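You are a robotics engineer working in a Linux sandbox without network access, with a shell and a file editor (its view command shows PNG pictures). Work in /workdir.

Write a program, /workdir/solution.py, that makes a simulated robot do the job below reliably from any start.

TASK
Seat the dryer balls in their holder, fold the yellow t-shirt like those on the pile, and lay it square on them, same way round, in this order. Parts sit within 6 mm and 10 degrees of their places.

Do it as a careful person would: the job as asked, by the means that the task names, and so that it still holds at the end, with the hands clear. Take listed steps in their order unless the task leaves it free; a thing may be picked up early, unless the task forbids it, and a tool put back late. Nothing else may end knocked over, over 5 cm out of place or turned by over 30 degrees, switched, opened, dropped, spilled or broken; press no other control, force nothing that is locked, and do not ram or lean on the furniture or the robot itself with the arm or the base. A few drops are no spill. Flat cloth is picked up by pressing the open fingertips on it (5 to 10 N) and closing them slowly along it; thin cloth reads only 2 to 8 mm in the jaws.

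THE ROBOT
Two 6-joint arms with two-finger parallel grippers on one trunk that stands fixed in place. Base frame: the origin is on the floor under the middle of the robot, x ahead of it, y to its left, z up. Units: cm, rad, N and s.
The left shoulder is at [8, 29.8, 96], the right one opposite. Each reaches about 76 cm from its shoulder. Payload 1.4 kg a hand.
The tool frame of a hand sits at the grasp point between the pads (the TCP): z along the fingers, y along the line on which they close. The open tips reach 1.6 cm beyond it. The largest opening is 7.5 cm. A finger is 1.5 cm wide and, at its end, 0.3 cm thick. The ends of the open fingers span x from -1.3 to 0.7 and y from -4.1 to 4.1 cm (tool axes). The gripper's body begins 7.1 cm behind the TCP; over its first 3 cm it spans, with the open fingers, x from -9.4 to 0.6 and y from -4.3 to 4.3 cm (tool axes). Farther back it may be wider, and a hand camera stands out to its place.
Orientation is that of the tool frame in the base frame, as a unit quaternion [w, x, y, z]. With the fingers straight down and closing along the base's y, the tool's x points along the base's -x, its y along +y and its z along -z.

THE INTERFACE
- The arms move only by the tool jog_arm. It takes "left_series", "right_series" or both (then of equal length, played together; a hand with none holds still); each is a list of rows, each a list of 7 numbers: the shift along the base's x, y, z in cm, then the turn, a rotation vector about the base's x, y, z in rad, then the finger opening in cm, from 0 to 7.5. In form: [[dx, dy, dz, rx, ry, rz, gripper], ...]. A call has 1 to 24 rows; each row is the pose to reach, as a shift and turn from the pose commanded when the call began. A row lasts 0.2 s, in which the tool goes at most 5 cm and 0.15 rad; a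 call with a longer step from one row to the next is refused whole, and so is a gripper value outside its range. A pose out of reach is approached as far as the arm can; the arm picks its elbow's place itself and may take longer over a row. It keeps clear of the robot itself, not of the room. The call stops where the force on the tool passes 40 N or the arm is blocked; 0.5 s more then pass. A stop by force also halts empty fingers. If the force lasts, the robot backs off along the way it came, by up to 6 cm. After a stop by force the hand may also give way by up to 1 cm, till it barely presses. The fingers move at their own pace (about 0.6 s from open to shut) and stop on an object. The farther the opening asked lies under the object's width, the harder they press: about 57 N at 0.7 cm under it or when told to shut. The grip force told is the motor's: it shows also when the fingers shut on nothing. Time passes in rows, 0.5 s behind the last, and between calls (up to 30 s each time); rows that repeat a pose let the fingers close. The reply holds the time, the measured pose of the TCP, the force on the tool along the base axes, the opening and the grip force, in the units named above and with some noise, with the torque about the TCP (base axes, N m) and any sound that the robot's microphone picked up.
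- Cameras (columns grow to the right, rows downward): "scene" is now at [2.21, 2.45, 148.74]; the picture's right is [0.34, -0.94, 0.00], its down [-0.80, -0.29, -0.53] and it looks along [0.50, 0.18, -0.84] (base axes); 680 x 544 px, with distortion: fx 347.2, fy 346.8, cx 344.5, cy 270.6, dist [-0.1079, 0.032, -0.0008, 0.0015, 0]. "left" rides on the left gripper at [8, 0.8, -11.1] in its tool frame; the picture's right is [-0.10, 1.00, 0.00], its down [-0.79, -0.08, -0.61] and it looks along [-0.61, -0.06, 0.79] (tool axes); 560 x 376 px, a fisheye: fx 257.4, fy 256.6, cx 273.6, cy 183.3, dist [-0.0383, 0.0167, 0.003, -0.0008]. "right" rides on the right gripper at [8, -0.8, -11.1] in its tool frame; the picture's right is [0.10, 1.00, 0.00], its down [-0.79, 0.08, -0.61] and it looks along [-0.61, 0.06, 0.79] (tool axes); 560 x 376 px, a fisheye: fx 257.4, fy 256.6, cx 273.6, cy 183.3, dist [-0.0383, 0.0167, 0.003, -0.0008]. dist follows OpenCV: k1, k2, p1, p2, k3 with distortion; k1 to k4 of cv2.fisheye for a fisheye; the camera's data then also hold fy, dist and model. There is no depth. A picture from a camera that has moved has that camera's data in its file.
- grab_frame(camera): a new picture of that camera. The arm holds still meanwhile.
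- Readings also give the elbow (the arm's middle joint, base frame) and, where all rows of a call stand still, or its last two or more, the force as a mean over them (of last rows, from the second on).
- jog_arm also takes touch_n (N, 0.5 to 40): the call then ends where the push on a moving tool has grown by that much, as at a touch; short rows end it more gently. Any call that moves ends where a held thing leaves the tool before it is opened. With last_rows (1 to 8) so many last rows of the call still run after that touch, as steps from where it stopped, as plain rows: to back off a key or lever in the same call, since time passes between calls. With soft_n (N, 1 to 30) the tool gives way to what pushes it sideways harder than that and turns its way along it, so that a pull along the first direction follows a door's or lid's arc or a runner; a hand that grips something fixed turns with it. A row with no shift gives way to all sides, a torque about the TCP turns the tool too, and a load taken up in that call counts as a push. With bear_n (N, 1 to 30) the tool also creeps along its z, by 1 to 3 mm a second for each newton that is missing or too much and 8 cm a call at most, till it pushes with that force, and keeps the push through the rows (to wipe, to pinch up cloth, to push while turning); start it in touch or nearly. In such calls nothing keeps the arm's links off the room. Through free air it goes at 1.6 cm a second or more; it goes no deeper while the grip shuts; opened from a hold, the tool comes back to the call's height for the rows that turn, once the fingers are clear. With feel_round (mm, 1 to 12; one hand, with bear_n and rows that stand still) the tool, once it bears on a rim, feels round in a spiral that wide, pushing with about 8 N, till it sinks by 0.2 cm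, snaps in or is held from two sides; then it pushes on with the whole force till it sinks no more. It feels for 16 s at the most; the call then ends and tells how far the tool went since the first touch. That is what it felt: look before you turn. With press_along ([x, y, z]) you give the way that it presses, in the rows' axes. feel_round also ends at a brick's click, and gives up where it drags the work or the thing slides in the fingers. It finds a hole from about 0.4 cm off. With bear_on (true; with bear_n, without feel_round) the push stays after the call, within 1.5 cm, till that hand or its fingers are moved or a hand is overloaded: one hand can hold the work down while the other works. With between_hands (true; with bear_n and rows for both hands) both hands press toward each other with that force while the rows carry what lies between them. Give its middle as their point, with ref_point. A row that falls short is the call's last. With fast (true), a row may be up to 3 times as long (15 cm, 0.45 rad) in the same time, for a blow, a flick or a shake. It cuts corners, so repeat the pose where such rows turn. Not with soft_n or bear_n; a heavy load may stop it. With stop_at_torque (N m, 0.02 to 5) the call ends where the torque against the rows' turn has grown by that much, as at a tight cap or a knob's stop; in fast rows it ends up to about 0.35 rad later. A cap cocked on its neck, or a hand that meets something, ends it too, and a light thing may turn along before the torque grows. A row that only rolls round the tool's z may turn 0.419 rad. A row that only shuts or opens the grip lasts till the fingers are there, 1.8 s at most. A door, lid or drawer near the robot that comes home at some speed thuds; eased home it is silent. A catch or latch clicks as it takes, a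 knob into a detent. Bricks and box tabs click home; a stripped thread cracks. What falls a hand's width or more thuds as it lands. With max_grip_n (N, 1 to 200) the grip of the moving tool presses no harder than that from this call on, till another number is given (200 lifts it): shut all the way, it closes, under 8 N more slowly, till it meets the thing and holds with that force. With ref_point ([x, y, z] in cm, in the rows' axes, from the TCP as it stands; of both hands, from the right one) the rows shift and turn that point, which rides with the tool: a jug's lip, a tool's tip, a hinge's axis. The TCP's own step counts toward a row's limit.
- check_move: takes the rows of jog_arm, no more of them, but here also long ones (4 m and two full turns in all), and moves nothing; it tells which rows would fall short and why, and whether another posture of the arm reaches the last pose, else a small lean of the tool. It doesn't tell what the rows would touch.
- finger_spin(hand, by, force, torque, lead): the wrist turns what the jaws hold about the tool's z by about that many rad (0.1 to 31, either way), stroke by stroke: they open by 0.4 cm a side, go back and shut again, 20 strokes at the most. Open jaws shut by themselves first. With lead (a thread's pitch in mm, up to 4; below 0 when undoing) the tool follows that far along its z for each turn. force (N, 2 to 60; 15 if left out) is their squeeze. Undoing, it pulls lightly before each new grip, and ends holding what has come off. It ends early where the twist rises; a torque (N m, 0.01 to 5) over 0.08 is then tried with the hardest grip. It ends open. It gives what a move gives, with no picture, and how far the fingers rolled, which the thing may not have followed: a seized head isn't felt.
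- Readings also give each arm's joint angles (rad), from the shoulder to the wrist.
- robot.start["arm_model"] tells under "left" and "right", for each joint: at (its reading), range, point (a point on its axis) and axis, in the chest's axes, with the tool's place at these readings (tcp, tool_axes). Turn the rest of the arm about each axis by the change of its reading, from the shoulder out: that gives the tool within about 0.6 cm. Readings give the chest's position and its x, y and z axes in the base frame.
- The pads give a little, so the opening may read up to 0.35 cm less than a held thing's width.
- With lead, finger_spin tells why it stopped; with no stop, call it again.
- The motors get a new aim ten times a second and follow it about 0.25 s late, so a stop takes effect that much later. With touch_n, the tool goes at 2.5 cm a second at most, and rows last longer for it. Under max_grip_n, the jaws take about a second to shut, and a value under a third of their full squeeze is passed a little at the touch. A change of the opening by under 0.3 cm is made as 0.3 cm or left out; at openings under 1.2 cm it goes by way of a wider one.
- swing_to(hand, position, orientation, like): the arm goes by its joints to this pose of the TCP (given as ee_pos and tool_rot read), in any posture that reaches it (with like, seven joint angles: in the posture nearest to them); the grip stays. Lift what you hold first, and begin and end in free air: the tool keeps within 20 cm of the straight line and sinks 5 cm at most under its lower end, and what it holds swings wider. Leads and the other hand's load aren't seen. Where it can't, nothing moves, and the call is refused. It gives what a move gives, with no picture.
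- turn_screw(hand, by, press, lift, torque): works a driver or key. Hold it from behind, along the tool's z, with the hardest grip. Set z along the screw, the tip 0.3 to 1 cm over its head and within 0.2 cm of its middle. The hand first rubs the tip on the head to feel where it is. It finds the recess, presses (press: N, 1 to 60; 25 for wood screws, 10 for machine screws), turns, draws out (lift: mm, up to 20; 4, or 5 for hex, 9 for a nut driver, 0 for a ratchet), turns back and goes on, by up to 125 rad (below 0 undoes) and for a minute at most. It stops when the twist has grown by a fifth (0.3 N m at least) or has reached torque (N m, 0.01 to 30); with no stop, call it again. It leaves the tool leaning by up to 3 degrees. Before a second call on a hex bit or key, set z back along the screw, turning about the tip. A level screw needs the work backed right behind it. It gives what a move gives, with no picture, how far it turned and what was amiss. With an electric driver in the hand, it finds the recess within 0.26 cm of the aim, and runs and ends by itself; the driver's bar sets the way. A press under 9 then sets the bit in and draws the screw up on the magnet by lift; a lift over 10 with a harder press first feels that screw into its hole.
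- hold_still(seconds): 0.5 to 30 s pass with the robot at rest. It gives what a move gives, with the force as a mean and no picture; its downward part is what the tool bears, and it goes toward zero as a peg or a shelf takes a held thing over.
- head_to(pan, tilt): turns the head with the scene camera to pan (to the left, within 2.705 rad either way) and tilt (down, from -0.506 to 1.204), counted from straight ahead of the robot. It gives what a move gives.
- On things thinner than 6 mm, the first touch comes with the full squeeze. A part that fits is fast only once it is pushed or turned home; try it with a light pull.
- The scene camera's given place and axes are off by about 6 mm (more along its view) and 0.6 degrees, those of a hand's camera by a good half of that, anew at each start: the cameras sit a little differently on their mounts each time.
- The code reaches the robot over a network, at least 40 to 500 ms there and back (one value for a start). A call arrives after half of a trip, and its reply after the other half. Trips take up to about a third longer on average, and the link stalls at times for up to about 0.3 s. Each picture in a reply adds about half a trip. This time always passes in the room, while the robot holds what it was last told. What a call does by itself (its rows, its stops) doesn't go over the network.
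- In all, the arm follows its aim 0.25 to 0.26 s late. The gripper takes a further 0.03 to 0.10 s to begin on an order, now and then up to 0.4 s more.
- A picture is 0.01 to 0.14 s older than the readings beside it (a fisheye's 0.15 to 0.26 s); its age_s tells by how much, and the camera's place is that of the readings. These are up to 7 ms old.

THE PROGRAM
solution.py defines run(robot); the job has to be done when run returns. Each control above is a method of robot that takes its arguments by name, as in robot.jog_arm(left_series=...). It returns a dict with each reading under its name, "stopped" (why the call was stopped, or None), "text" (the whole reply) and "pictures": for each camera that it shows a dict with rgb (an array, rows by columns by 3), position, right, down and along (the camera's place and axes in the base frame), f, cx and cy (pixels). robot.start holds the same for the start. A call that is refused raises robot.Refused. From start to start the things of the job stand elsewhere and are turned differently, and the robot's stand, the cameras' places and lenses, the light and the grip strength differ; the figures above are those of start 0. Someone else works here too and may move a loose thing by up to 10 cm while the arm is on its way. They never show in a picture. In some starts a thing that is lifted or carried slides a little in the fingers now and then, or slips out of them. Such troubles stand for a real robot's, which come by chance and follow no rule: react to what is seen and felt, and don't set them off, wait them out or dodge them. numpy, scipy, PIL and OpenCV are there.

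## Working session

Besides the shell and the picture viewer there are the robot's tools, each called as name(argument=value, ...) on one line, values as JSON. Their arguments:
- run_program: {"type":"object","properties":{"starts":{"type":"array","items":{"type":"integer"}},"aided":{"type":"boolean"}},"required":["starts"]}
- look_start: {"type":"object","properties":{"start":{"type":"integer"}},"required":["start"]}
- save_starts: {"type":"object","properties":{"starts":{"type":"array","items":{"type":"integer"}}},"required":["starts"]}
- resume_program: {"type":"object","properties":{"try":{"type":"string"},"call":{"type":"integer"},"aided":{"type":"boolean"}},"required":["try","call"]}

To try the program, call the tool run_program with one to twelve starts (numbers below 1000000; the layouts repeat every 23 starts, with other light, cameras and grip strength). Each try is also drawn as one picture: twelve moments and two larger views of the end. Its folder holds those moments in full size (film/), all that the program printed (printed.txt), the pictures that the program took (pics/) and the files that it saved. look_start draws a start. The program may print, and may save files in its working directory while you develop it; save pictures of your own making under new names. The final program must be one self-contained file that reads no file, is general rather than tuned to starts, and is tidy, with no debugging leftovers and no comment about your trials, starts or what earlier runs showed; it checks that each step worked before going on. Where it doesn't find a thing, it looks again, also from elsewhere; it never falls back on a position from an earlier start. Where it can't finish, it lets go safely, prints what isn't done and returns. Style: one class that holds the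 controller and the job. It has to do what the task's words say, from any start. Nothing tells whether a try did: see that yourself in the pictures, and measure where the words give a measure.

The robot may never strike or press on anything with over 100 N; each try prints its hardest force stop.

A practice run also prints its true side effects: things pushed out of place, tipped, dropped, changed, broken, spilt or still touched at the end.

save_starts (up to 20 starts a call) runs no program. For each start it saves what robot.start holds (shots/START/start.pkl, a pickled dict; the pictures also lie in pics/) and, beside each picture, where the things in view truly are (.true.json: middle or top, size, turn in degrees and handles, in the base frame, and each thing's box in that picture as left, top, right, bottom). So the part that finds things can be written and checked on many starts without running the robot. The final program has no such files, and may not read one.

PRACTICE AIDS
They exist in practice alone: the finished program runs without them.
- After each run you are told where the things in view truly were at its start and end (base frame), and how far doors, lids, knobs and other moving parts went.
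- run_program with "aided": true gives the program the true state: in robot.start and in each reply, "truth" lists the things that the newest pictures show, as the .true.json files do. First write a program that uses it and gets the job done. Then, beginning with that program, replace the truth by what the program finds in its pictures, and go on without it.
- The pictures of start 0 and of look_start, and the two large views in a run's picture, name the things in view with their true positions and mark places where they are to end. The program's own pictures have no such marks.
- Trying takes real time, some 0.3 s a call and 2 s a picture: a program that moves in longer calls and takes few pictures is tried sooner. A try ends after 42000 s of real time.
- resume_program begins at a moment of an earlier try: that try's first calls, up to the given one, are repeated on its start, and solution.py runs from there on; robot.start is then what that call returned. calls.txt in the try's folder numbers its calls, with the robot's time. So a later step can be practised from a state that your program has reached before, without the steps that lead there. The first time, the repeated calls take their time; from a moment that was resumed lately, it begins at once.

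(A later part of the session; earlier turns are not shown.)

```bash
cd /workdir; cat src/b_move*
```

```text
class LaundryJob:
    """The robot's controller and the job it does."""

    def __init__(self, robot):
        self.robot, self.now = robot, robot.start
        self.aim = {hand: (self.tip(hand), self.rot(hand), min(self.opening(hand), 7.5)) for hand in HANDS}
        self.sag = {hand: np.zeros(3) for hand in HANDS}  # reading less command
        self.shift = {}  # for each hand: reading less place in the scene picture
        self.wide = set()  # hands that rest far out to the side
        self.obstacles = np.empty((0, 3))
        self.scene = self.edge = self.holder = self.pile = self.shirt = self.lane = self.hem = self.front = None
        self.t0 = time.time()  #DBG

    # ------------------------------------------------------------------ moving

    def rot(self, hand):
        return Rot.from_quat(np.roll(self.now[hand + '_tool_rot'], -1))

    def tip(self, hand):
        return self.now[hand + '_ee_pos'] + self.rot(hand).apply(TIP)

    def opening(self, hand):
        return self.now[hand + '_opening']

    def shift_of(self, hand):
        """The hand's known offset from the scene picture, or else the other hand's."""
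        return self.shift.get(hand, next(iter(self.shift.values()), np.zeros(2)))

    def learn_shift(self, hand, seen):
        self.shift[hand] = 0.4 * self.shift.get(hand, seen) + 0.6 * seen

    def series(self, poses):
        """The rows of jog_arm for each hand's poses."""
        rows = {hand + '_series': [] for hand in poses}
        for hand, path in poses.items():
            origin, turn = self.aim[hand][0] - self.aim[hand][1].apply(TIP), np.zeros(3)
            for tip, rot, grip in path:
                short = (rot * self.aim[hand][1].inv()).as_rotvec()
                turn = min(short, short - 2 * np.pi * unit(short), key=lambda way: norm(way - turn))
                rows[hand + '_series'].append(np.r_[tip - rot.apply(TIP) - origin, turn, grip].tolist())
        return rows

    def steps(self, paths, speed):
        """The way points, cut into steps that fit a row and keep the hands in time."""
        poses = {hand: [self.aim[hand]] for hand in paths}
        for stage in zip(*paths.values()):
            legs, count = {}, 1
            for hand, (tip, rot, grip, *pace) in zip(paths, stage):
                start = poses[hand][-1]
                way = np.zeros(3) if tip is None else tip - self.sag[hand] - start[0]
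                turn = np.zeros(3) if rot is None else (rot * start[1].inv()).as_rotvec()
                legs[hand] = start, way, turn, start[2] if grip is None else grip
                count = max(count, int(np.ceil(max(norm(way) / min(speed, *pace, 4.7), norm(turn) / 0.14))))
            for hand, (start, way, turn, grip) in legs.items():
                poses[hand] += [(start[0] + way * k, Rot.from_rotvec(turn * k) * start[1], grip)
                                for k in np.arange(1, count + 1) / count]
        return {hand: path[1:] for hand, path in poses.items()}

    def move(self, paths, speed=4.7, free=True):
        """Takes the hands through their way points (tip, rot, opening[, speed]); None keeps a value.

        free tells that the hands end in the air. Returns False if they ran into something.
        """
        poses = self.steps(paths, speed)
        while any(poses.values()):
            part = {hand: path[:24] for hand, path in poses.items()}
            self.now = self.robot.jog_arm(**self.series(part))
            done, stopped = len(part[next(iter(part))]), self.now['stopped']
            if stopped:
                done = 1 + np.argmin(sum(norm([pose[0] for pose in path] - self.tip(hand))
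                                         for hand, path in part.items()))
            self.aim.update({hand: path[done - 1] for hand, path in part.items()})
            poses = {hand: path[done:] for hand, path in poses.items()}
            if stopped or any('reach' in key for key in self.now):
                note('  STOPPED', self.now['t'], stopped, [(k, v) for k, v in self.now.items() if 'reach' in k], [self.tip(h) for h in paths])  #DBG
                for hand in paths:
                    self.aim[hand] = (self.tip(hand) - self.sag[hand], self.rot(hand), self.aim[hand][2])
                if stopped and 'left the' not in stopped:
                    return False
                poses = self.steps({hand: [(tip + self.sag[hand], rot, grip) for tip, rot, grip in path]
                                    for hand, path in poses.items()}, 4.7)
        for hand in paths if free else ():
            tip, rot, grip = self.aim[hand]
            self.sag[hand] = self.tip(hand) - tip
            if (self.rot(hand) * rot.inv()).magnitude() > 0.1:
                note('  ROT OFF', hand, (self.rot(hand) * rot.inv()).magnitude())  #DBG
                self.aim[hand] = (tip, self.rot(hand), grip)
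        return True

    @staticmethod
    def pose(hand, tip, rot, opening=None, *speed):
        """A way point that is tilted further where reach needs it, and clear of the trunk."""
        tilted = within_reach(hand, tip, rot) if posture(hand, tip, rot)[0] < 0.03 else None
        rot = rot if tilted is None else tilted
        return (tip + vec(max(0, 1.3 - trunk_gap(tip, rot)), 0, 0), rot, opening, *speed)

    def travel(self, hand, tip, rot, opening=None, start=None):
        """Way points round the shoulder to a pose in the air, which keep the wrist off its stop."""
        first, last = (vec(azimuth(hand, point), distance(hand, point), point[2],
                           *(about_z(-azimuth(hand, point)) * turned * DOWN.inv()).as_rotvec())
                       for point, turned, *_ in (start or self.aim[hand], (tip, rot)))
        points = []
        for angle, radius, z, *turn in first + np.outer([1 / 3, 2 / 3], last - first):
            between = at(shoulder(hand)[:2] + max(radius, 24) * toward(angle), max(z, min(max(first[2], last[2]), 90)))
            points.append(self.pose(hand, between, about_z(angle) * Rot.from_rotvec(turn) * DOWN))
        return points + [self.pose(hand, tip, rot, opening)]

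    def park(self, *hands):
        """Lifts the hands and takes them out of the scene camera's way."""
        paths = {}
        for hand in hands:
            rest = vec(12, 48 * SIDE[hand], 100) if hand in self.wide else vec(19, 42 * SIDE[hand], 100)
            if norm(self.tip(hand) - rest) > 3:
                lifted = self.pose(hand, at(self.tip(hand), max(self.tip(hand)[2], 86)), self.aim[hand][1])
                paths[hand] = [lifted] + self.travel(hand, rest, orient(azimuth(hand, rest), 9), start=lifted)
        if paths:
            self.move(paths)

    def headroom(self, tip, rot):
        """How far the gripper's body and camera stay above the table and what stands on it."""
        corners = tip + rot.apply(BULK)
        near = norm(corners[:, None, :2] - self.obstacles[:, :2]) < 3
        return np.min(corners[:, 2] - np.max(near * self.obstacles[:, 2], axis=1, initial=TABLE))

    def clear_pose(self, hand, tip, rot, *speed):
        """A way point that is in reach, raised where the gripper's bulk needs it."""
        rise = max(0, 1.2 - self.headroom(*self.pose(hand, tip, rot)[:2]))
        return self.pose(hand, tip + rise * UP, rot, None, *speed)

    def stances(self, hand, tips, yaw, turns, span):
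        """Ways to hold a hand along the tips, each as cost, orientations and points on the arm.

        tips[1] is where it takes hold; turns tells how the held thing has turned at each tip.
        """
        found = []
        for swing, tilt in itertools.product(range(-span, span + 1, 15), (0, 10, 20, 28, 36, 43)):
            first = orient(yaw + swing, tilt)
            if posture(hand, tips[1], first)[0] < 0.04 or trunk_gap(tips[1], first) < 1:
                continue
            rots = [first if k == 1 else within_reach(hand, tip, turn * first)
                    for k, (tip, turn) in enumerate(zip(tips, turns))]
            if all(rot is not None for rot in rots):
                margins, bodies = zip(*(posture(hand, *pose) for pose in zip(tips, rots)))
                low = np.maximum(0, 1.2 - vec(*map(self.headroom, tips, rots)))
                cost = abs(swing) + 0.04 * tilt ** 2 + 300 * max(0, 0.1 - min(margins)) + 40 * low[1] + 12 * low.max()
                found.append((cost, rots, np.array(bodies)))
        return found

    def choose_stance(self, tips, yaws, turns, span):
        """The best orientations along each hand's tips that are in reach and keep the arms apart."""
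        ranked = []
        for choice in itertools.product(*(self.stances(h, tips[h], yaws[h], turns, span) for h in tips)):
            apart = norm(choice[0][2][:, :, None] - choice[-1][2][:, None]) - ARM_RADII[:, None] - ARM_RADII
            gap = apart.min() if len(choice) == 2 else 99
            ranked.append((sum(stance[0] for stance in choice) + 15 * max(0, 2 - gap), gap, choice))
        narrowest = -1
        for cost, gap, choice in sorted(ranked, key=lambda entry: entry[0]):
            if gap < narrowest:
                continue
            rots = {hand: stance[1] for hand, stance in zip(tips, choice)}
            ways = {h: self.travel(h, tips[h][0], rots[h][0])
                    + [self.pose(h, *pose) for pose in zip(tips[h][1:], rots[h][1:])] for h in tips}
            rows = self.series({h: [(*pose[:2], 4) for pose in way] for h, way in ways.items()})
            verdict = self.robot.check_move(**rows)['text']
            if 'short' not in verdict:
                note('  stance', [(round(heading(-r[1].apply([1, 0, 0]))), round(tilt_of(r[1])), round(tilt_of(r[-2]))) for r in rots.values()], 'gap', gap, 'cost', cost)  #DBG
                return rots
            note('   refused, gap', gap, 'cost', cost, verdict[:300])  #DBG
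            narrowest = gap + 0.5 if len(choice) == 2 else 0
        note('  NO STANCE', [t[1] for t in tips.values()])  #DBG
        return None

    # ------------------------------------------------------------------ handling cloth

    def plan(self, routes, yaws, turns, span):
        """Each hand's tips and orientations along its route, with a pose in the air at either end."""
        tips = {hand: np.array([route[0] + 8 * UP, *route, route[-1] + 7 * UP]) + at(self.shift_of(hand), 0)
                for hand, route in routes.items()}
        turns = turns or [Rot.identity()] * len(routes[next(iter(routes))])
        return tips, self.choose_stance(tips, yaws, [turns[0], *turns, turns[-1]], span)

    def touch_down(self, hands, tips, rots, width):
        """Takes the open hands to their first spots and down, until each lags behind: it touches."""
        tilts = {hand: tilt_of(rots[hand][1]) for hand in hands}
        self.move({hand: self.travel(hand, tips[hand][0], rots[hand][0], width)
                   + [(tips[hand][1] + (3 + 0.03 * tilts[hand]) * UP, rots[hand][1], width, 3.5)]
                   for hand in hands})
        targets = {hand: tips[hand][1] + (0.03 * tilts[hand] - 0.6) * UP for hand in hands}
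        self.move({hand: [(target + 1.4 * UP, None, None, 1.5), (target, None, None, 0.7)]
                   for hand, target in targets.items()}, free=False)
        for _ in range(4):
            hovering = [hand for hand in targets if self.tip(hand)[2] - targets[hand][2] < 0.5]
            if not hovering:
                break
            targets.update({hand: targets[hand] - 0.8 * UP for hand in hovering})
            self.move({hand: [(targets[hand], None, None, 0.7)] for hand in hovering}, free=False)
        return targets

    def slide(self, spots, yaws, way):
        """Presses the open fingertips on the cloth at the spots and slides it that way over the table."""
        tips, rots = self.plan({hand: [at(spot, TABLE), at(spot + way, TABLE)] for hand, spot in spots.items()},
                               yaws, None, 30)
        note('SLIDE', spots, way)  #DBG
        if rots is None:
            return
        self.touch_down(spots, tips, rots, 6.5)
        paths = {}
        for hand in spots:
            depths = np.interp(distance(hand, tips[hand][1:3]), *PRESS_DEPTH)
            start, end = level(tips[hand][1:3, :2], self.tip(hand)[2] - 0.8 * depths)
            paths[hand] = [(start, None, None, 0.7), (end, rots[hand][2], None, 1.2),
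                           (at(end, self.tip(hand)[2] + 2), None, None, 1.5), (tips[hand][3], rots[hand][3], None)]
        self.move(paths)
        self.park(*spots)

    def pinch(self, spots, tips, rots, width, firmer=0.0):
        """Presses the open fingertips on the cloth at the spots and closes them along it.

        Returns by how much each hand had to be moved from its planned tip to get there.
        """
        targets = self.touch_down(spots, tips, rots, width)
        paths, offsets = {}, {}
        for hand, spot in spots.items():
            seen, tilt = self.seen_shift(hand), tilt_of(rots[hand][1])
            if seen is not None and tilt < 15:
                self.learn_shift(hand, seen)
            lowest_corner = 0.6 * min(1, tilt / 20) * unit(rots[hand][1].apply(UP)[:2])
            goal = lowest_corner + spot[:2] + (self.shift_of(hand) if seen is None else seen)
            offsets[hand] = at(goal - tips[hand][1][:2], 0)
            skid = 0.015 * tilt * toward(azimuth(hand, goal))
            touch = at(targets[hand][:2] + goal - skid - self.tip(hand)[:2], self.tip(hand)[2])
            note('  touch', hand, self.tip(hand), 'target', targets[hand], 'goal', goal, self.now[hand + '_contact_force'])  #DBG
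            pressed = touch - (np.interp(distance(hand, goal), *PRESS_DEPTH) + firmer) * UP
            paths[hand] = [(at(targets[hand], touch[2] + 1.2), None, None), (touch + 1.2 * UP, None, None, 1),
                           (touch + 0.4 * UP, None, None), (pressed + 0.3 * UP, None, None, 0.8)]
            closing = [gap for gap in width - 0.8 * np.arange(1, 4) if gap > 1.2] + [0, 0, 0]
            paths[hand] += [(pressed - 0.2 * (k % 2) * UP, None, gap) for k, gap in enumerate(closing)]
        self.move(paths, free=False)
        for hand in spots: note('  closed', hand, self.now['t'], self.tip(hand), self.now[hand + '_contact_force'], self.opening(hand))  #DBG
        return offsets

    def holds_cloth(self, hands):
        return min(map(self.opening, hands)) > 0.08

    def grasp(self, routes, yaws, turns=None, width=3.5, span=30):
        """Pinches the cloth at the start of each hand's route.

        Returns each hand's poses along the rest of its route, or None if the cloth was not caught.
        """
        tips, rots = self.plan(routes, yaws, turns, span)
        if rots is None:
            return None
        spots = {hand: route[0][:2] for hand, route in routes.items()}
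        offsets = self.pinch(spots, tips, rots, width)
        missed = {hand: self.inside(spot, self.depth_in_shirt(spot[None])[0] + 0.6)
                  for hand, spot in spots.items() if not self.holds_cloth([hand])}
        if missed:
            self.move({hand: [(self.tip(hand) + 3 * UP, None, None, 1.5)] for hand in missed})
            offsets.update(self.pinch(missed, tips, rots, width, 0.5))
        if not self.holds_cloth(routes):
            self.release(routes)
            return None
        return {hand: list(zip(tips[hand][2:-1] + offsets[hand], rots[hand][2:-1])) for hand in routes}

    def draw(self, poses, first, last, speed, offset=(0, 0)):
        """Takes the cloth through a slice of the poses, moved by the offset; tells if it is still held."""
        paths = {hand: [self.clear_pose(hand, tip + at(offset, 0), rot) for tip, rot in path[first:last]]
                 for hand, path in poses.items()}
        for path in paths.values() if last is None else ():
            path[-1] += (0.7 * speed,)
        held = self.move(paths, speed, free=False) and self.holds_cloth(poses)
        note('  drawn', held, self.now['t'], [(self.tip(h), self.opening(h), self.now[h + '_contact_force']) for h in poses])  #DBG
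        return held

    def release(self, hands, away=(0, 0), apart=0.0):
        """Lets go of the cloth and parks the hands, which first move that way and apart as they rise."""
        paths = {}
        for hand in hands:
            tip, rot = self.aim[hand][0] + self.sag[hand], self.aim[hand][1]
            tip[2] = max(tip[2], self.tip(hand)[2] - 0.2)
            aside = vec(away[0], away[1] + SIDE[hand] * apart, 0)
            paths[hand] = [(tip + 0.2 * k * UP, None, 3.0) for k in (1, 2, 3)]
            paths[hand] += [self.clear_pose(hand, tip + rise * UP + aside, rot, pace)
                            for rise, pace in ((2, 2), (7, 3.5))]
        self.move(paths)
        self.park(*hands)
```

```bash
cd /workdir; cat src/c_see*
```

```text
    # ------------------------------------------------------------------ seeing

    def look(self):
        """A new picture from the scene camera."""
        reply = self.robot.grab_frame(camera='scene')
        self.scene = develop(reply['pictures']['scene'])
        self.things = reply.get('truth') or []  #DBG
        if time.time() - self.t0 > 9000: raise RuntimeError('time')  #DBG

    def look_from(self, hand):
        """A new picture from a hand's camera, with the gripper and the lens's rim blanked out."""
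        picture = self.robot.grab_frame(camera=hand)['pictures'][hand]
        rot, half = self.rot(hand), self.opening(hand) / 2
        tcp = self.tip(hand) - rot.apply(TIP)
        hidden = cv2.dilate((picture['rgb'].max(2) < 8).astype(np.uint8), np.ones((9, 9)))
        hidden[250:] = 1
        for side in (1, -1):
            finger = [(x, side * (half + y), 2.0) for x in (-1, 0.6) for y in (-0.45, 0.7)]
            finger += [(x, side * (half + y), -5) for x in (-3, 0.8) for y in (-0.4, 3.4)]
            corners = project(picture, tcp + rot.apply(finger)).astype(np.int32)
            cv2.fillConvexPoly(hidden, cv2.convexHull(corners), 1)
        return develop(picture, hidden > 0)

    def search(self, finder, what):
        """What finder makes of the scene; where it finds nothing, the head turns and looks again."""
        found = finder()
        for pan in (0.0, -0.45, 0.45):
            if found is not None:
                break
            self.park(*HANDS)
            self.now = self.robot.head_to(pan=pan, tilt=HEAD_TILT)
            self.look()
            found = finder()
            self.now = self.robot.head_to(pan=0.0, tilt=HEAD_TILT)
        if found is None:
            raise RuntimeError(f'I cannot find {what}')
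        return found

    def search_beside(self, hand, finder, what):
        """Searches for a thing that the hand may hide. It moves aside only then: a wall may be near."""
        found = finder()
        if hand not in self.wide and (found is None or SIDE[hand] * found.centre[1] > 38):
            self.wide.add(hand)
            self.park(hand)
            self.look()
            found = None
        return found or self.search(finder, what)

    def find_table(self):
        """The x of the table's front edge."""
        colour, xy = from_above(self.scene, 'colour', (12, -25), (55, 25), TABLE, 0.2)
        light = np.median(np.nan_to_num(colour[..., 2], nan=-2), axis=1)
        rise = (light[6:] - light[:-6]) * (light[6:] > -0.3)
        return xy[rise.argmax() + 3, 0, 0] if rise.max() > 0.3 else None

    def patches(self, layer, z, gap):
        """The patches of one colour on the table, each as its points, the largest first."""
        values, xy = from_above(self.scene, layer, (self.edge - 1, -95),
                                (self.edge + TABLE_DEPTH, 85), z, 0.25)
        mask = ndimage.binary_opening(values > 0.5)
        labels, count = ndimage.label(ndimage.binary_dilation(mask, iterations=gap))
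        return sorted((xy[mask & (labels == k + 1)] for k in range(count)), key=len, reverse=True)

    @staticmethod
    def fit_pose(score, centre, yaw, span, turn):
        """The centre and yaw near the given ones that score best, found from coarse to fine."""
        for half, step, swing in ((span, 0.4, turn), (0.4, 0.1, turn / 5)):
            centres = centre + grid(half, step)
            yaws = yaw + np.linspace(-swing, swing, 9)
            scores = np.array([score(centres, y) for y in yaws])
            i, j = np.unravel_index(scores.argmax(), scores.shape)
            centre, yaw = centres[j], yaws[i]
        return SimpleNamespace(centre=centre, yaw=yaw, score=scores.max())

    @staticmethod
    def contrast(picture, layer, centres, yaw, points, normals, z, width=0.3):
        """For each centre, how much more of the layer lies inside each edge point than outside."""
        sides = []
        for offset in (-width, width):
            xy = centres[:, None] + placed(points + offset * normals, 0, yaw)
            sides.append(sample(picture, layer, level(xy, z)))
        return sides[0] - sides[1]

    def fit_holder(self, picture, centre, yaw, span, turn):
        """The holder's pose, by its outline and the rims of its empty cups."""
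        long, wide = HOLDER_HALF
        edge = [((a, s * wide), (0, s)) for s in (1, -1) for a in np.linspace(-9.3, 9.3, 14)]
        edge += [((s * long, b), (s, 0)) for s in (1, -1) for b in np.linspace(-3, 3, 8)]
        points, normals = np.array(edge, float).transpose(1, 0, 2)
        sight = picture['position'][:2] - placed(points, centre, yaw)
        z = np.where((placed(normals, 0, yaw) * sight).sum(1) > 0, TABLE, HOLDER_TOP)
        spokes = np.array([toward(a) for a in range(0, 360, 24)] * 3)
        rims = spokes * CUP_RADIUS + np.repeat(CUPS, 15, axis=0)

        def score(centres, angle):
            outline = self.contrast(picture, 'wood', centres, angle, points, normals, z)
            cups = self.contrast(picture, 'colour', centres, angle, rims, spokes, HOLDER_TOP)
            shade = np.clip(-cups[..., 2], -0.1, 0.4) * (abs(cups[..., 0]) < 0.12)
            return (np.nansum(outline, 1) + np.nansum(shade, 1)) / len(points)

        return self.fit_pose(score, centre, yaw, span, turn)

    def find_holder(self):
        fits = []
        for points in self.patches('wood', HOLDER_TOP, 5):
            if 40 < len(points) / 16 < 260:
                axis = np.linalg.eigh(np.cov(points.T))[1][:, 1]
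                fits.append(self.fit_holder(self.scene, points.mean(0), heading(axis), 3.2, 10))
        best = max(fits, key=lambda fit: fit.score, default=None)
        if best is None or best.score < 0.3:
            return None
        best.cups = placed(CUPS, best.centre, best.yaw)
        wood = sample(self.scene, 'wood', level(best.cups[:, None] + grid(1, 0.5), SEATED_Z))
        best.empty = [k for k in range(len(CUPS)) if wood[k].mean() > 0.5]
        return best

    def holder_in_view(self, picture):
        """The holder as the left hand's camera sees it, or None if it is not where it stood."""
        centre = self.holder.centre + self.shift_of('left')
        best = max((self.fit_holder(picture, start, self.holder.yaw, 3.2, 8)
                    for start in placed(CUPS, centre, self.holder.yaw)),
                   key=lambda fit: fit.score - 0.03 * norm(fit.centre - centre))
        note('  holder seen', best.centre - centre, best.yaw - self.holder.yaw, best.score)  #DBG
        return best if best.score > 0.2 and norm(best.centre - centre) < 3.2 else None

    def find_pile(self):
        """The pose of the pile's top shirt; its yaw points to the collar."""
        patches = self.patches('red', PILE_TOP - 1.1, 3)
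        if not patches or len(patches[0]) / 16 < 200:
            return None
        points, directions = along_line(FOLDED_OUTLINE + [(a, -b) for a, b in FOLDED_OUTLINE[-2::-1]])
        normals = directions[:, ::-1] * (1, -1)
        spokes = np.array([toward(a) for a in range(120, 241, 15)])

        def score(centres, angle):
            outline = self.contrast(self.scene, 'red', centres, angle, points, normals, PILE_TOP - 1.1, 0.4)
            neck = self.contrast(self.scene, 'colour', centres, angle, vec(8, 0) + 4.2 * spokes, spokes,
                                 PILE_TOP - 1.1, 0.7)
            shade = np.clip(-neck[..., 0] - neck[..., 2], -0.12, 0.12)
            return np.nansum(outline, 1) / len(points) + 1.5 * np.nansum(shade, 1) / len(spokes)

        best = max((self.fit_pose(score, patches[0].mean(0), yaw, 1.6, 15) for yaw in range(0, 360, 30)),
                   key=lambda fit: fit.score)
        best.yaw = wrap(best.yaw)
        return best if best.score > 0.5 else None

    @staticmethod
    def roundness(picture, centres, band=0.14, full=0.3):
        """For each centre, how well a grey ball there explains the picture (0 to 1)."""
        sight = unit(centres - picture['position'])
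        first = unit(np.cross(sight, [0, 1, 0]))
        angles = np.linspace(0, 2 * np.pi, 20, endpoint=False)[:, None]
        ring = first[:, None] * np.cos(angles) + np.cross(sight, first)[:, None] * np.sin(angles)
        core, inner, outer = (sample(picture, 'colour', centres[:, None] + ring * k * BALL_RADIUS)
                              for k in (0.55, 1 - band, 1 + band))
        step = np.minimum(norm(outer - inner) / full, 1) - 0.3 * np.minimum(norm(inner - core) / 0.6, 1)
        grey = (norm(inner[..., :2]) < 0.17) & (core[..., 2] > -1.6) & (inner[..., 2] < 0)
        return np.where(np.isnan(step), 0.25, step * grey).mean(1)

    def find_loose_balls(self):
        """The middles of the balls that lie on the table, at most one for each empty cup."""
        colour, xy = from_above(self.scene, 'colour', (self.edge, -85),
                                (self.edge + TABLE_DEPTH, 85), BALL_Z, 0.4)
        shade = colour[..., 2]
        spots = xy[(norm(colour[..., :2]) < 0.15) & (shade < -0.15) & (shade > -1.2)]
        spots = spots[norm(spots[:, None] - self.holder.cups).min(1) > 3]
        scores = self.roundness(self.scene, level(spots, BALL_Z))
        balls = []
        self.ball_scores = []  #DBG
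        while len(balls) < len(self.holder.empty) and scores.max(initial=0) > (0.76 if balls else 0.55):
            near = level(spots[scores.argmax()] + grid(0.4, 0.1), BALL_Z)
            fine = self.roundness(self.scene, near)
            weight = np.maximum(fine - fine.max() + 0.05, 0)
            balls.append(weight @ near / weight.sum())
            self.ball_scores.append(round(float(scores.max()), 2))  #DBG
            scores[norm(spots - balls[-1][:2]) < 4] = 0
        self.ball_rest = scores.max(initial=0)  #DBG
        return balls or None

    def ball_in_view(self, picture, place):
        """The middle of a ball near the place, by its direction and apparent size; or None."""
        spots = place + level(grid(3.6, 0.3), 0)
        scores = self.roundness(picture, spots)
        if scores.max() < 0.5:
            note('  no ball', scores.max())  #DBG
            return None
        rays = spots[scores.argmax()] + level(grid(0.6, 0.1), 0) - picture['position']
        centres = (picture['position'] + rays * np.linspace(0.9, 1.1, 17)[:, None, None]).reshape(-1, 3)
        best = centres[self.roundness(picture, centres, 0.04, 0.6).argmax()]
        note('  ball seen', spots[scores.argmax()] - place, scores.max(), 'fine', best - place)  #DBG
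        return best

    def find_shirt(self, z=TABLE + 0.4):
        """The yellow shirt as it appears on the level z: points, outline, area and depth map."""
        step, low = 0.2, vec(self.edge - 8, -90)
        values, xy = from_above(self.scene, 'yellow', low, (self.edge + TABLE_DEPTH + 4, 60), z, step)
        mask = cv2.morphologyEx((values > 0.5).astype(np.uint8), cv2.MORPH_OPEN, np.ones((3, 3)))
        contours = cv2.findContours(mask, cv2.RETR_EXTERNAL, cv2.CHAIN_APPROX_NONE)[0]
        contour = max(contours, key=cv2.contourArea, default=None)
        if contour is None or cv2.contourArea(contour) * step ** 2 < 100:
            return None
        mask = cv2.drawContours(mask * 0, [contour], -1, 1, -1) > 0
        depth = (ndimage.distance_transform_edt(mask) - ndimage.distance_transform_edt(~mask)) * step
        return SimpleNamespace(points=xy[mask], outline=low + contour[:, 0, ::-1] * step, z=z, low=low,
                               step=step, xy=xy, depth=depth, area=mask.sum() * step ** 2)

    def look_at_shirt(self, z=TABLE + 0.4):
        self.look()
        self.shirt = self.search(lambda: self.find_shirt(z), 'the yellow t-shirt')
        note('LOOK', self.now['t'], round(time.time() - self.t0), 'area', round(self.shirt.area), [(t['centre'], t['own_corners'], t['neck']) for t in self.things if 'yellow' in t['name']])  #DBG

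    def depth_in_shirt(self, points):
        """How far inside the shirt's outline the points lie (below zero: outside)."""
        cells = np.moveaxis((points - self.shirt.low) / self.shirt.step, -1, 0)
        return ndimage.map_coordinates(self.shirt.depth, cells, order=1, mode='nearest')

    def seen_shift(self, hand):
        """How far from its place in the scene picture a touching hand's camera sees the shirt's edge."""
        picture, tip, guess = self.look_from(hand), self.tip(hand), self.shift_of(hand)
        yellow, xy = from_above(picture, 'yellow', tip[:2] - 6.5, tip[:2] + 6.5, tip[2], 0.1)
        lit = sample(picture, 'colour', level(xy, tip[2]))[..., 2] > -1.3
        cloth = ndimage.binary_opening(yellow > 0.5)
        bare = ndimage.binary_opening((yellow < 0.5) & lit, iterations=2)
        edge = xy[cloth & ndimage.binary_dilation(bare, iterations=2) & (norm(xy - tip[:2]) < 6.5)]
        if len(edge) < 40:
            note('  shift', hand, 'no edge')  #DBG
            return None
        offsets = grid(3, 0.1)
        misfit = abs(self.depth_in_shirt(edge[::len(edge) // 60 + 1] - guess - offsets[:, None]) - 0.2)
        cost = np.minimum(misfit, 0.8).mean(1) + 0.025 * (offsets ** 2).sum(1)
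        note('  shift', hand, guess, '+', offsets[cost.argmin()], 'n', len(edge), 'cost', cost.min())  #DBG
        return guess + offsets[cost.argmin()] if cost.min() < 0.45 else None

    def shirt_edge(self, frame):
        """Points round the shirt's outline in the frame, and the outward normal at each."""
        outline = ndimage.gaussian_filter1d(self.in_frame(frame, self.shirt.outline), 3, axis=0, mode='wrap')
        along = unit(np.roll(outline, -3, 0) - np.roll(outline, 3, 0))
        normals = along[:, ::-1] * (1, -1)
        return outline[::5], normals[::5] * np.sign((normals * outline).sum())

    def inside(self, point, depth):
        """The nearest point that lies that deep inside the shirt's outline."""
        deep = self.shirt.xy[self.shirt.depth > min(depth, self.shirt.depth.max() / 2)]
        return deep[norm(deep - point).argmin()]

    @staticmethod
    def outermost(points, direction, band=0.4):
        """The middle of those points that reach farthest in the direction."""
        extent = points @ unit(direction)
        return points[extent > extent.max() - band].mean(0)

    def heap_ends(self):
        """The heap's two protruding ends: a pointed one (sleeve) and a blunt one (collar)."""
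        centre = self.shirt.points.mean(0)
        rays = self.shirt.outline - centre
        angles = np.round(heading(rays.T)).astype(int) % 360
        radius = np.zeros(360)
        np.maximum.at(radius, angles, norm(rays))
        radius = ndimage.maximum_filter1d(radius, 3, mode='wrap')
        pointed, blunt = (ndimage.gaussian_filter1d(radius, s, mode='wrap') for s in (3, 7))
        blunt -= 0.5 * ndimage.gaussian_filter1d(radius, 25, mode='wrap')
        collar, gap = max(itertools.product(range(360), range(110, 150)),
                          key=lambda c: blunt[c[0]] + pointed[c[0] - c[1]])
        return [centre + toward(a) * radius[a] for a in (collar - gap, collar)]

    def axis_frame(self):
        """Axes of a shirt that lies straight: a runs from the middle of the hem to that of the collar."""
        frame = SimpleNamespace(origin=self.shirt.points.mean(0), yaw=180.0)
        for _ in range(2):
            outline = self.in_frame(frame, self.shirt.outline)
            sides = [(outline[side * outline[:, 1] > 2], side) for side in (1, -1)]
            hem = np.mean([self.outermost(half, vec(-1, 0.7 * side), 0.3) for half, side in sides], 0)
            neck = np.mean([self.outermost(half, vec(1, 0.2 * side), 0.3) for half, side in sides], 0)
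            frame.origin, frame.yaw = placed(hem, frame.origin, frame.yaw), frame.yaw + heading(neck - hem)
        a, b = self.in_frame(frame, self.shirt.points).T
        frame.origin = placed((self.hem_line(a, b), 0), frame.origin, frame.yaw)
        frame.length = a.max() - 0.2 - self.hem_line(a, b)
        note('  axis', frame.origin, frame.yaw, 'L', frame.length, [(a, round(float(self.side_edge(frame, 'left', a - 1, a + 1)), 1), round(float(self.side_edge(frame, 'right', a - 1, a + 1)), 1)) for a in (2, 8, 14, 20, 26, 31)])  #DBG
        return frame

    @staticmethod
    def hem_line(a, b):
        """Where the middle of the hem lies among points of the shirt."""
        middle = a[abs(b) < 4]
        return np.percentile(middle, 0.5) - 0.15 if len(middle) else 0.0

    def shirt_frame(self, yaw=180.0):
        """Axes of the shirt: a runs from the middle of the hem to the collar, b across it."""
        points, best = self.shirt.points, None
        for angle in yaw + np.arange(-30, 31.0):
            a, b = points @ toward(angle), points @ perp(toward(angle))
            hem = np.percentile(a, 0.5) - 0.15
            body = b[a < hem + 16]
            low, high = np.percentile(body, [0.7, 99.3]) + vec(-0.15, 0.15)
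            fill = len(body) * self.shirt.step ** 2 / (16 * (high - low))
            if best is None or fill > best.fill:
                best = SimpleNamespace(origin=placed((hem, (low + high) / 2), 0, angle), yaw=angle,
                                       width=high - low, length=a.max() - 0.2 - hem, fill=fill)
        note('  frame', best.origin, best.yaw, 'W', best.width, 'L', best.length, 'fill', best.fill)  #DBG
        return best

    @staticmethod
    def in_frame(frame, points):
        return placed(points - frame.origin, 0, -frame.yaw)

    def yellow_in(self, frame):
        """Looks, and returns a and b of all that is yellow, though an arm may cut the shirt in parts."""
        self.look()
        yellow, xy = from_above(self.scene, 'yellow', frame.origin - (45, 32), frame.origin + (10, 32),
                                TABLE + 0.6, 0.2)
        return self.in_frame(frame, xy[ndimage.binary_opening(yellow > 0.5)]).T

    def body_frame(self, sides):
        """Axes of the spread shirt, fitted to its outline on these sides; misfit tells how well."""
        half = np.concatenate([along_line(line)[0] for line in BODY_OUTLINE]) - (18, 0)
        points = np.concatenate([half * (1, -SIDE[side]) for side in sides])
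        guess = self.axis_frame()
        middle = placed((18, 0), guess.origin, guess.yaw)
        points = points[placed(points, middle, guess.yaw)[:, 0] > self.edge + 0.5]

        def fitted(scale):
            def score(centres, yaw):
                depths = self.depth_in_shirt(centres[:, None] + placed(scale * points, 0, yaw))
                return -np.minimum(abs(depths), 1.5).mean(1)

            fit = self.fit_pose(score, middle, guess.yaw, 4, 10)
            return SimpleNamespace(origin=placed((-18 * scale, 0), fit.centre, fit.yaw), yaw=fit.yaw,
                                   misfit=-fit.score, length=SHIRT_LENGTH * scale)

        frame = min(map(fitted, (0.99, 1.005, 1.02, 1.035)), key=lambda fit: fit.misfit)
        note('  body', frame.origin, frame.yaw, 'misfit', frame.misfit, frame.length)  #DBG
        return frame

    def fit_on_pile(self, shape):
        """Looks, and returns the pose of a folded shirt with that outline on the pile."""
        def score(centres, yaw):
            return np.nanmean(self.contrast(self.scene, 'yellow', centres, yaw, *shape, PILE_TOP + 1.2, 0.7), 1)

        self.look()
        return self.fit_pose(score, self.pile.centre, self.pile.yaw, 6, 24)

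    def packet_frame(self, yaw):
        """The smallest rectangle round the folded shirt, its yaw near the given one."""
        outline = self.shirt.outline
        yaw = min(yaw + np.arange(-35, 36.0), key=lambda y: np.ptp(placed(outline, 0, -y), axis=0).prod())
        local = placed(outline, 0, -yaw)
        length, width = np.ptp(local, axis=0)
        centre = placed((local.min(0) + local.max(0)) / 2, 0, yaw)
        note('  packet', centre, yaw, 'L', length, 'W', width, 'fill', self.shirt.area / length / width)  #DBG
        return SimpleNamespace(origin=centre, yaw=yaw, length=length, width=width)
```

```bash
cd /workdir; cat src/d_job*
```

```text
    # ------------------------------------------------------------------ the dryer balls

    def survey(self):
        """Finds the table, the holder and the pile."""
        self.park(*HANDS)
        self.look()
        self.edge = self.edge or self.search(self.find_table, 'the table')
        self.holder = self.search_beside('left', self.find_holder, 'the ball holder')
        self.pile = self.search_beside('right', self.find_pile, 'the pile')
        block = placed(grid(1, 0.125) * HOLDER_HALF, self.holder.centre, self.holder.yaw)
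        stack = placed(grid(1, 0.25) * (9.5, 8.8), self.pile.centre, self.pile.yaw)
        self.obstacles = np.r_[level(block, SEATED_Z + BALL_RADIUS), level(stack, PILE_TOP)]
        note('SURVEY', self.now['t'], round(time.time() - self.t0), 'edge', self.edge, 'holder', self.holder.centre, self.holder.yaw, self.holder.score, 'pile', self.pile.centre, self.pile.yaw, self.pile.score)  #DBG

    def seat_balls(self):
        """Fills the holder's cups, looking at the table anew before each ball."""
        for _ in range(14):
            self.survey()
            if not self.holder.empty:
                return
            if self.holds_ball('left') or self.fetch_ball():
                self.seat_ball(max(self.holder.empty, key=lambda k: distance('left', self.holder.cups[k])))
        raise RuntimeError('the balls do not stay in their holder')

    def fetch_ball(self):
        """Takes a loose ball in the left hand, or brings it nearer with the right one."""
        balls = self.search(self.find_loose_balls, 'a loose dryer ball')
        ball = min(balls, key=lambda b: distance('left', b))
        shirt = self.find_shirt(TABLE + 1)
        clutter = np.concatenate([self.obstacles[:, :2], *([] if shirt is None else [shirt.points[::20]]),
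                                  *(b[:2] + grid(2, 2) for b in balls if b is not ball)])
        note('BALL', ball, 'of', len(balls), 'cups', self.holder.empty, self.ball_scores, self.ball_rest)  #DBG
        if distance('left', ball) < 56:
            return self.take_ball('left', ball, clutter)
        if self.take_ball('right', ball, clutter):
            spots = vec(self.edge + 22, 0) + grid(14, 2)
            room = norm(spots[:, None] - clutter).min(1)
            cost = np.maximum(distance('left', spots), distance('right', spots)) + 5 * np.maximum(0, 8 - room)
            place = at(spots[cost.argmin()] + self.shift_of('right'), BALL_Z + 0.1)
            rot = self.grip_rot('right', place, azimuth('right', place))
            self.move({'right': self.travel('right', at(place, 86), rot)})
            self.set_ball_down('right', place, rot)
        return False

    @staticmethod
    def grip_rot(hand, place, yaw):
        rot = within_reach(hand, place - UP, orient(yaw))
        if rot is None:
            raise RuntimeError('a ball or its place is out of reach')
        return rot

    def holds_ball(self, hand):
        return self.aim[hand][2] == BALL_GRIP and self.opening(hand) > BALL_GRIP + 0.2

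    def take_ball(self, hand, ball, clutter):
        """Grips the ball, with the fingers clear of the clutter round it, and lifts it."""
        def crowding(yaw):
            fingers = ball[:2] + np.outer([4.1, -4.1], perp(toward(yaw)))
            return 30 * max(0, 2.5 - norm(fingers[:, None] - clutter).min())

        facing = azimuth(hand, ball)
        yaw = min(facing + np.arange(-90, 91, 15), key=lambda y: crowding(y) + 0.2 * abs(y - facing))
        place = ball + at(self.shift_of(hand), 0)
        rot = self.grip_rot(hand, place, yaw)
        self.move({hand: self.travel(hand, place + 11 * UP, rot, 7.5) + [self.pose(hand, place + 5 * UP, rot)]})
        seen = self.ball_in_view(self.look_from(hand), place)
        if seen is None:
            return False
        if norm(seen - place) < 3:
            self.learn_shift(hand, (seen - ball)[:2])
        tip = seen + rot.apply(BALL_TO_TIP)
        if not self.move({hand: [self.pose(hand, tip + 4 * UP, rot), self.pose(hand, tip, rot, None, 1.5)]}):
            return False
        note('  at ball', hand, self.tip(hand), 'want', tip, 'yaw', yaw - facing, 'tilt', tilt_of(rot), self.now[hand + '_contact_force'])  #DBG
        self.move({hand: [(tip, None, None)] + [(tip + 0.1 * k * UP, None, BALL_GRIP) for k in (1, 0, 1, 0)]
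                   + [self.pose(hand, at(tip, 86), rot)]})
        note('  holding', self.opening(hand), self.now[hand + '_grip_force'])  #DBG
        return self.holds_ball(hand)

    def seat_ball(self, index):
        """Takes the ball over a cup, looks from the hand where the holder is, and sets the ball in."""
        cup = self.holder.cups[index] + self.shift_of('left')
        facing = azimuth('left', cup)
        askew = (self.holder.yaw - facing + 90) % 180 - 90
        rot = self.grip_rot('left', at(cup, BALL_Z), facing + askew - np.clip(askew, -35, 35))
        self.move({'left': self.travel('left', at(cup, 86), rot) + [self.pose('left', at(cup, 81), rot)]})
        seen = self.holder_in_view(self.look_from('left')) if self.holds_ball('left') else None
        if seen is not None:
            self.set_ball_down('left', at(placed(CUPS[index], seen.centre, seen.yaw), SEATED_Z + 0.4), rot)

    def set_ball_down(self, hand, centre, rot):
        tip = centre + rot.apply(BALL_TO_TIP)
        self.move({hand: [self.pose(hand, tip + 3.5 * UP, rot), self.pose(hand, tip, rot, None, 1.2)]}, free=False)
        note('  down', self.tip(hand), 'want', tip, 'tilt', tilt_of(rot), self.now[hand + '_contact_force'], self.opening(hand))  #DBG
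        self.move({hand: [(tip + 0.1 * k * UP, None, 6.5) for k in (1, 0, 1)]
                   + [self.pose(hand, at(tip, 86), rot, None, 3)]})

    # ------------------------------------------------------------------ spreading the shirt

    def choose_lane(self):
        """Where the shirt is to lie, collar toward the robot: the y of its middle, the x of its hem."""
        x, y = self.obstacles[:, :2].T

        def cost(place):
            lane, hem = place
            gap = (abs(y - lane) - np.interp(hem - x, [-8, -2, 16.5, 20], [0, 17, 17, 23])).min()
            reach = np.hypot(hem - 9, 26 + abs(lane))
            return (4 * max(0, 1.0 - gap) + 0.3 * max(0, 5 - gap) + 0.04 * lane ** 2 + 6 * max(0, reach - 71.5)
                    + 2 * max(0, self.edge + 41 - hem) + max(0, 66 - hem) + 0.2 * hem)

        self.lane, self.hem = min(itertools.product(np.arange(-20, 16.0), np.arange(62, 76.0)), key=cost)
        self.front = max(self.edge + 3.5, 28)
        note('LANE', self.lane, 'gap', (abs(y - self.lane) - np.interp(self.hem - x, [-8, -2, 16.5, 20], [0, 17, 17, 23])).min(), 'hem', self.hem, 'edge', self.edge, 'reach', np.hypot(self.hem - 9, 26 + abs(self.lane)))  #DBG

    def turn_heap(self):
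        """Slides the heap into the lane, its sleeve to the left and its collar to the right."""
        goal = vec(self.front + 12, self.lane)
        for _ in range(3):
            centre = self.shirt.points.mean(0)
            turn = (235 - heading(self.heap_ends()[1] - centre) + 90) % 360 - 90
            note('HEAP', centre, 'turn', turn, 'goal', goal)  #DBG
            if abs(turn) < 25 and norm(centre - goal) < 7:
                return
            hand = min(HANDS, key=lambda h: max(distance(h, centre), distance(h, goal)))
            ends = [at(point + self.shift_of(hand), TABLE + 2.4) for point in (centre, goal)]
            turn = np.clip(1.15 * turn, -190, 190)
            yaw = (azimuth(hand, ends[0]) + azimuth(hand, ends[1]) - turn) / 2
            tilt = max(tilt_of(self.grip_rot(hand, end, y)) for end, y in zip(ends, (yaw, yaw + turn)))
            path = []
            for slid, turned in ((0, 0), (0.3, 0.1), (0.55, 0.35), (0.8, 0.65), (1, 1)):
                tip = ends[0] + slid * (ends[1] - ends[0])
                path.append(self.pose(hand, tip, leaning(tilt, azimuth(hand, tip)) * orient(yaw + turned * turn)))
            self.move({hand: self.travel(hand, ends[0] + 9 * UP, path[0][1], 7.5) + [(*path[0], 2.5)]})
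            self.move({hand: path[1:] + [self.pose(hand, ends[1] + 9 * UP, path[-1][1])]})
            self.park(hand)
            self.look_at_shirt(TABLE + 1)

    def lay_out(self, spots, half, profile, yaws, width=3.5):
        """Lifts the shirt by two spots and lays it down along a profile of (x, z) in the lane.

        Returns the hands' poses if they still hold it at the end.
        """
        routes = {}
        for hand, spot in zip(HANDS, spots):
            y = self.lane + SIDE[hand] * half
            routes[hand] = [at(spot, TABLE), at(spot, TABLE + 10)] + [vec(x, y, z) for x, z in profile]
        note('LAY', spots, half)  #DBG
        poses = self.grasp(routes, dict(zip(HANDS, yaws)), width=width, span=60)
        if poses and not self.draw(poses, 0, None, 4.6):
            self.release(HANDS)
            return None
        return poses

    def shake_out_heap(self):
        """Lifts the heap by its sleeve and collar, so that it falls open."""
        self.look_at_shirt(TABLE + 1)
        self.turn_heap()
        sleeve, collar = self.heap_ends()
        spots = [self.inside(sleeve, 1.2), collar + 2 * unit(self.shirt.points.mean(0) - collar)]
        near = self.front
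        far = min(near + 34, 67)
        profile = [(far - 7, 112), (far, 106), (0.44 * near + 0.56 * far, 86), (near, TABLE + 1.5)]
        poses = self.lay_out(spots, 9.5, profile, (30, 120), width=4)
        if poses:
            self.release(HANDS, (-2, 0), 2)
        return bool(poses)

    def hang_by_sleeves(self, first):
        """Lifts the shirt by both sleeves and lays it down with the hem away from the robot."""
        outline = self.shirt.outline
        if first:
            beside = outline[norm(outline - self.outermost(outline, vec(-1.2, -1))) < 24]
            ends = [self.outermost(outline, vec(-1.2, 1)), self.outermost(beside, vec(0.3, -1))]
        else:
            ends = [self.outermost(outline, vec(-0.3, side)) for side in (1, -1)]
        near = max(self.edge - 0.5, 26)
        far = min(near + 29, 67)
        profile = [(far - 7, 107), (far, 102), (near + 16, 85), (near, TABLE + 1.3)]
        poses = self.lay_out([self.inside(end, 1.0) for end in ends], 19.5, profile, (-45, 45))
        if poses:
            self.release(HANDS, apart=2.5)
        return bool(poses)

    def hang_by_hem(self):
        """Lifts the shirt by the corners of its hem, draws it out flat and turns these corners in."""
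        frame = self.shirt_frame()
        outline = self.shirt.outline[self.in_frame(frame, self.shirt.outline)[:, 0] < 9]
        spots = [self.inside(self.outermost(outline, toward(frame.yaw + 180 + 45 * side), 0.2), 1.1)
                 for side in (1, -1)]
        near = max(self.hem - 44, 20)
        profile = [(near + 2, 114), (near, 104 if near < self.edge - 2 else 110),
                   (self.hem - 30, 96), (self.hem - 14, 84), (self.hem - 1, TABLE + 1.3)]
        half = min(norm(spots[0] - spots[1]) / 2 + 0.2, SHIRT_WIDTH / 2 - 0.7)
        poses = self.lay_out(spots, half, profile, (-75, 75))
        if poses:
            self.release(HANDS, (1, 0), 2)
        return bool(poses)

    def spread_shirt(self):
        """Brings the shirt from its heap to lying flat in the lane."""
        last = None
        for _ in range(10):
            self.look_at_shirt()
            if self.shirt.area < 0.4 * SHIRT_AREA:
                last = 'heap' if self.shake_out_heap() else None
            elif last == 'sleeves':
                last = 'hem' if self.hang_by_hem() else last
            elif last == 'hem' and self.shirt.area > 0.8 * SHIRT_AREA and self.axis_frame().length > SHIRT_LENGTH - 2.5:
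                return
            else:
                last = 'sleeves' if self.hang_by_sleeves(first=last == 'heap') else last
        raise RuntimeError('the t-shirt does not come to lie flat')

    # ------------------------------------------------------------------ folding the shirt

    def side_edge(self, frame, hand, low, high):
        """How far the shirt reaches toward the hand's side between two distances from the hem."""
        a, b = self.in_frame(frame, self.shirt.points).T
        return (-SIDE[hand] * b[(a > low) & (a < high)]).max(initial=0)

    def sleeve_spot(self, frame, side, hand):
        """The outermost place on that side's sleeve which the hand is free to pinch."""
        spots = self.shirt.xy[self.shirt.depth > 1.5][::3]
        a, b = (self.in_frame(frame, spots) * (1, -SIDE[side])).T
        free = (distance(hand, spots) < 64) & (spots[:, 0] > self.edge + 2.5) & (a > 22)
        free &= norm(spots[:, None] - self.obstacles[::2, :2]).min(1) > 3.5
        return self.outermost(spots[free], placed((0, -SIDE[side]), 0, frame.yaw), 0.3)

    def fold_side(self, frame, side):
        """Folds one side in, with one hand at the corner of the hem and the other at the sleeve."""
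        mirror = vec(1, -SIDE[side])
        corner = vec(1.5, self.side_edge(frame, side, 3, 6) - 2) * mirror
        corner = self.inside(placed(corner, frame.origin, frame.yaw), 1.4)
        far = min(HANDS, key=lambda hand: distance(hand, corner))
        spots = {far: corner, OTHER[far]: self.sleeve_spot(frame, side, OTHER[far])}
        routes = {}
        for hand, spot in spots.items():
            a, b = self.in_frame(frame, spot) * mirror
            flap = b - FOLD_LINE
            end = FOLD_LINE + 0.7 - 0.78 * flap
            route = arc(b, end, 0.87 - 0.02 * flap, (35, 80, 130)) + [(end, 1.2 + 0.1 * flap)]
            routes[hand] = [at(spot, TABLE)] + [at(placed((a - 0.2, b) * mirror, frame.origin, frame.yaw), TABLE + z)
                                                for b, z in route]
            note('SIDE', side, hand, a, b, end)  #DBG
        poses = self.grasp(routes, {hand: azimuth(hand, spot) for hand, spot in spots.items()}, width=3.2)
        if poses:
            self.draw(poses, 0, None, 3)
            self.look()  #DBG
            self.release(HANDS, placed((0, -1.2) * mirror, 0, frame.yaw))

    def fold_sides(self):
        """Folds both sides in, so that a straight strip is left."""
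        order = HANDS if self.lane < 0 else HANDS[::-1]
        for k, side in enumerate(order):
            for attempt in range(4):
                frame = self.body_frame(order[k:])
                if self.side_edge(frame, side, 18, 32) < FOLD_LINE + 4:
                    break
                if attempt == 3:
                    raise RuntimeError('a side of the t-shirt does not fold in')
                self.fold_side(frame, side)
                self.look_at_shirt()

    def shoulder_spots(self, frame):
        """Where to pinch the strip on either side of its collar."""
        spots = {}
        for hand in HANDS:
            b = np.clip(self.side_edge(frame, hand, frame.length - 6, frame.length - 3) - 2.4, 5.2, 6.5)
            deep = self.in_frame(frame, self.shirt.xy[self.shirt.depth > 1.5])
            deep = deep[(abs(deep[:, 1] + SIDE[hand] * b) < 0.2) | (deep[:, 0] < 20)]
            spots[hand] = placed(deep[deep[:, 0].argmax()], frame.origin, frame.yaw)
        return spots

    def fold_in_half(self, frame):
        """Lifts the strip by its shoulders, draws it nearer, and lays them over on the hem."""
        nearest = frame.origin[0] - SHIRT_LENGTH + 2.5
        short = max(self.edge + 2.5, 29) - nearest
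        if short > 0:
            middle = placed((16, 0), frame.origin, frame.yaw)
            hand = min(HANDS, key=lambda h: distance(h, middle))
            return self.slide({hand: middle}, {hand: frame.yaw - 180}, -(short + 1.5) * toward(frame.yaw))
        pull = max(0, min(frame.origin[0] - 57, nearest - 24, frame.origin[0] - self.edge - 23))
        routes = {}
        for hand, spot in self.shoulder_spots(frame).items():
            start, b = self.in_frame(frame, spot)
            end, taut = pull + frame.length - start - OVERLAP, b + 0.6 * np.sign(b)
            route = [(start + min(pull, 1.5) - 0.5, 4), (start + pull - 2.2, 7)]
            route += arc(start + pull, end, 0.6, (60, 90, 120, 150)) + [(end, 2.6)]
            routes[hand] = [at(spot, TABLE)] + [at(placed((a, taut), frame.origin, frame.yaw), TABLE + z)
                                                for a, z in route]
            note('HALF', hand, frame.length, 'pull', pull, start, b)  #DBG
        turns = [leaning(-tilt, 0) for tilt in (0, 10, 18, 18, 12, 6, 0, 0)]
        poses = self.grasp(routes, {hand: frame.yaw - 180 - 40 * SIDE[hand] for hand in HANDS}, turns, 3.2, 15)
        if poses is None:
            return None
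        if self.draw(poses, 0, 2, 3.5):
            a, b = self.yellow_in(frame)
            hem = self.hem_line(a, b)
            corners = np.percentile(b[a < hem + 4], (1, 99))
            note('  hem', hem - pull, corners)  #DBG
            offset = np.clip((hem - pull, corners.mean()), -3, 3)
            self.draw(poses, 2, None, 3.5, placed(offset, 0, frame.yaw))
            self.look()  #DBG
        return self.release(HANDS, (2, 0))

    def fold_shirt(self):
        self.choose_lane()
        self.spread_shirt()
        self.fold_sides()
        for _ in range(4):
            self.fold_in_half(self.axis_frame())
            self.look_at_shirt(TABLE + 0.8)
            if self.packet_frame(0).length < 26:
                return
        raise RuntimeError('the t-shirt does not fold in half')

    # ------------------------------------------------------------------ the pile

    def carry_to_pile(self, packet):
        """Lifts the folded shirt by the middle of its fold and lays it on the pile, collar first."""
        pile, hand = self.pile, 'right'
        a, b = self.in_frame(packet, self.shirt.points).T
        grip = a[abs(b) < 1].min() + 1.1
        lifting = [(grip, 0), (grip + 1.5, 8), (grip + 6, 17), (grip + 9, 27)]
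        laying = [(grip + 20, 23), (grip + 19, 20), (grip + 15, 16.5), (grip + 8, 11), (grip + 3.5, 5),
                  (grip + 1.3, 2.6), (grip + 0.9, 1.6)]
        route = [at(placed((a, 0), packet.origin, packet.yaw), TABLE + z) for a, z in lifting]
        route += [at(placed((a, 0), pile.centre, pile.yaw), PILE_TOP + z) for a, z in laying]
        turns = [Rot.identity()] * len(lifting) + [about_z(pile.yaw - packet.yaw)] * len(laying)
        across = min(-90, 90, key=lambda turn: max(abs(packet.yaw + turn - azimuth(hand, route[0])),
                                                   abs(pile.yaw + turn - azimuth(hand, route[-1]))))
        shape = self.shirt_edge(packet)
        note('CARRY', route[0], route[-1], 'turn', pile.yaw - packet.yaw, across)  #DBG
        poses = self.grasp({hand: route}, {hand: packet.yaw + across}, turns, width=4, span=45)
        if poses is None:
            return False
        for k in (-7, -6, -4, -3):  #DBG
            self.draw(poses, 0, k, 3); self.look(); poses = {'right': poses['right'][k:]}  #DBG
        held, moved = self.draw(poses, 0, -1, 3), np.zeros(2)
        for _ in range(4):
            if not held:
                break
            seen = self.fit_on_pile(shape)
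            short, aside = placed(seen.centre - pile.centre, 0, -pile.yaw)
            swing = 11 * np.radians(wrap(seen.yaw - pile.yaw)) - 0.5 * aside
            note('  watch', short, aside, wrap(seen.yaw - pile.yaw), seen.score, 'swing', swing)  #DBG
            if short < 0.5 and abs(swing) < 0.5:
                break
            moved += placed((-np.clip(short, 0, 2.5), np.clip(swing, -2, 2)), 0, pile.yaw)
            held = self.draw(poses, -2, -1, 1.5, moved)
        held = held and self.draw(poses, -1, None, 1.5, moved)
        self.release([hand])
        return held

    def stack_shirt(self):
        for _ in range(3):
            self.survey()
            self.shirt = self.search(lambda: self.find_shirt(TABLE + 1.2), 'the folded t-shirt')
            if self.carry_to_pile(self.packet_frame(0)):
                break
        self.park(*HANDS)
        self.look_at_shirt(PILE_TOP + 1.2)
        packet = self.packet_frame(self.pile.yaw)
        note('RESULT', placed(packet.origin - self.pile.centre, 0, -self.pile.yaw), packet.yaw - self.pile.yaw, packet.length, packet.width)  #DBG

    # ------------------------------------------------------------------ the whole job

    def let_go(self):
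        """Sets down what the hands still hold and takes them away."""
        for hand in HANDS:
            if self.holds_ball(hand):
                place = vec(self.edge + 8, 15 * SIDE[hand], BALL_Z + 0.1)
                rot = orient(azimuth(hand, place))
                self.move({hand: self.travel(hand, at(place, 86), rot)})
                self.set_ball_down(hand, place, rot)
        self.move({hand: [(None, None, 6.5)] * 3 for hand in HANDS})
        self.park(*HANDS)

    def run(self):
        steps = [('seat the dryer balls', self.seat_balls), ('fold the t-shirt', self.fold_shirt),
                 ('lay it on the pile', self.stack_shirt)]
        self.now = self.robot.head_to(pan=0.0, tilt=HEAD_TILT)
        steps = trial(self, steps)  #DBG
        for done, (_, step) in enumerate(steps):
            try:
                step()
            except (RuntimeError, self.robot.Refused) as trouble:
                self.let_go()
                print(f'Not done: {", ".join(name for name, _ in steps[done:])}; {trouble}.')
                note('FAILED', trouble)  #DBG
                return
        print('Done.')


def trial(job, steps): return steps  #DBG
def run(robot):
    LaundryJob(robot).run()
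```

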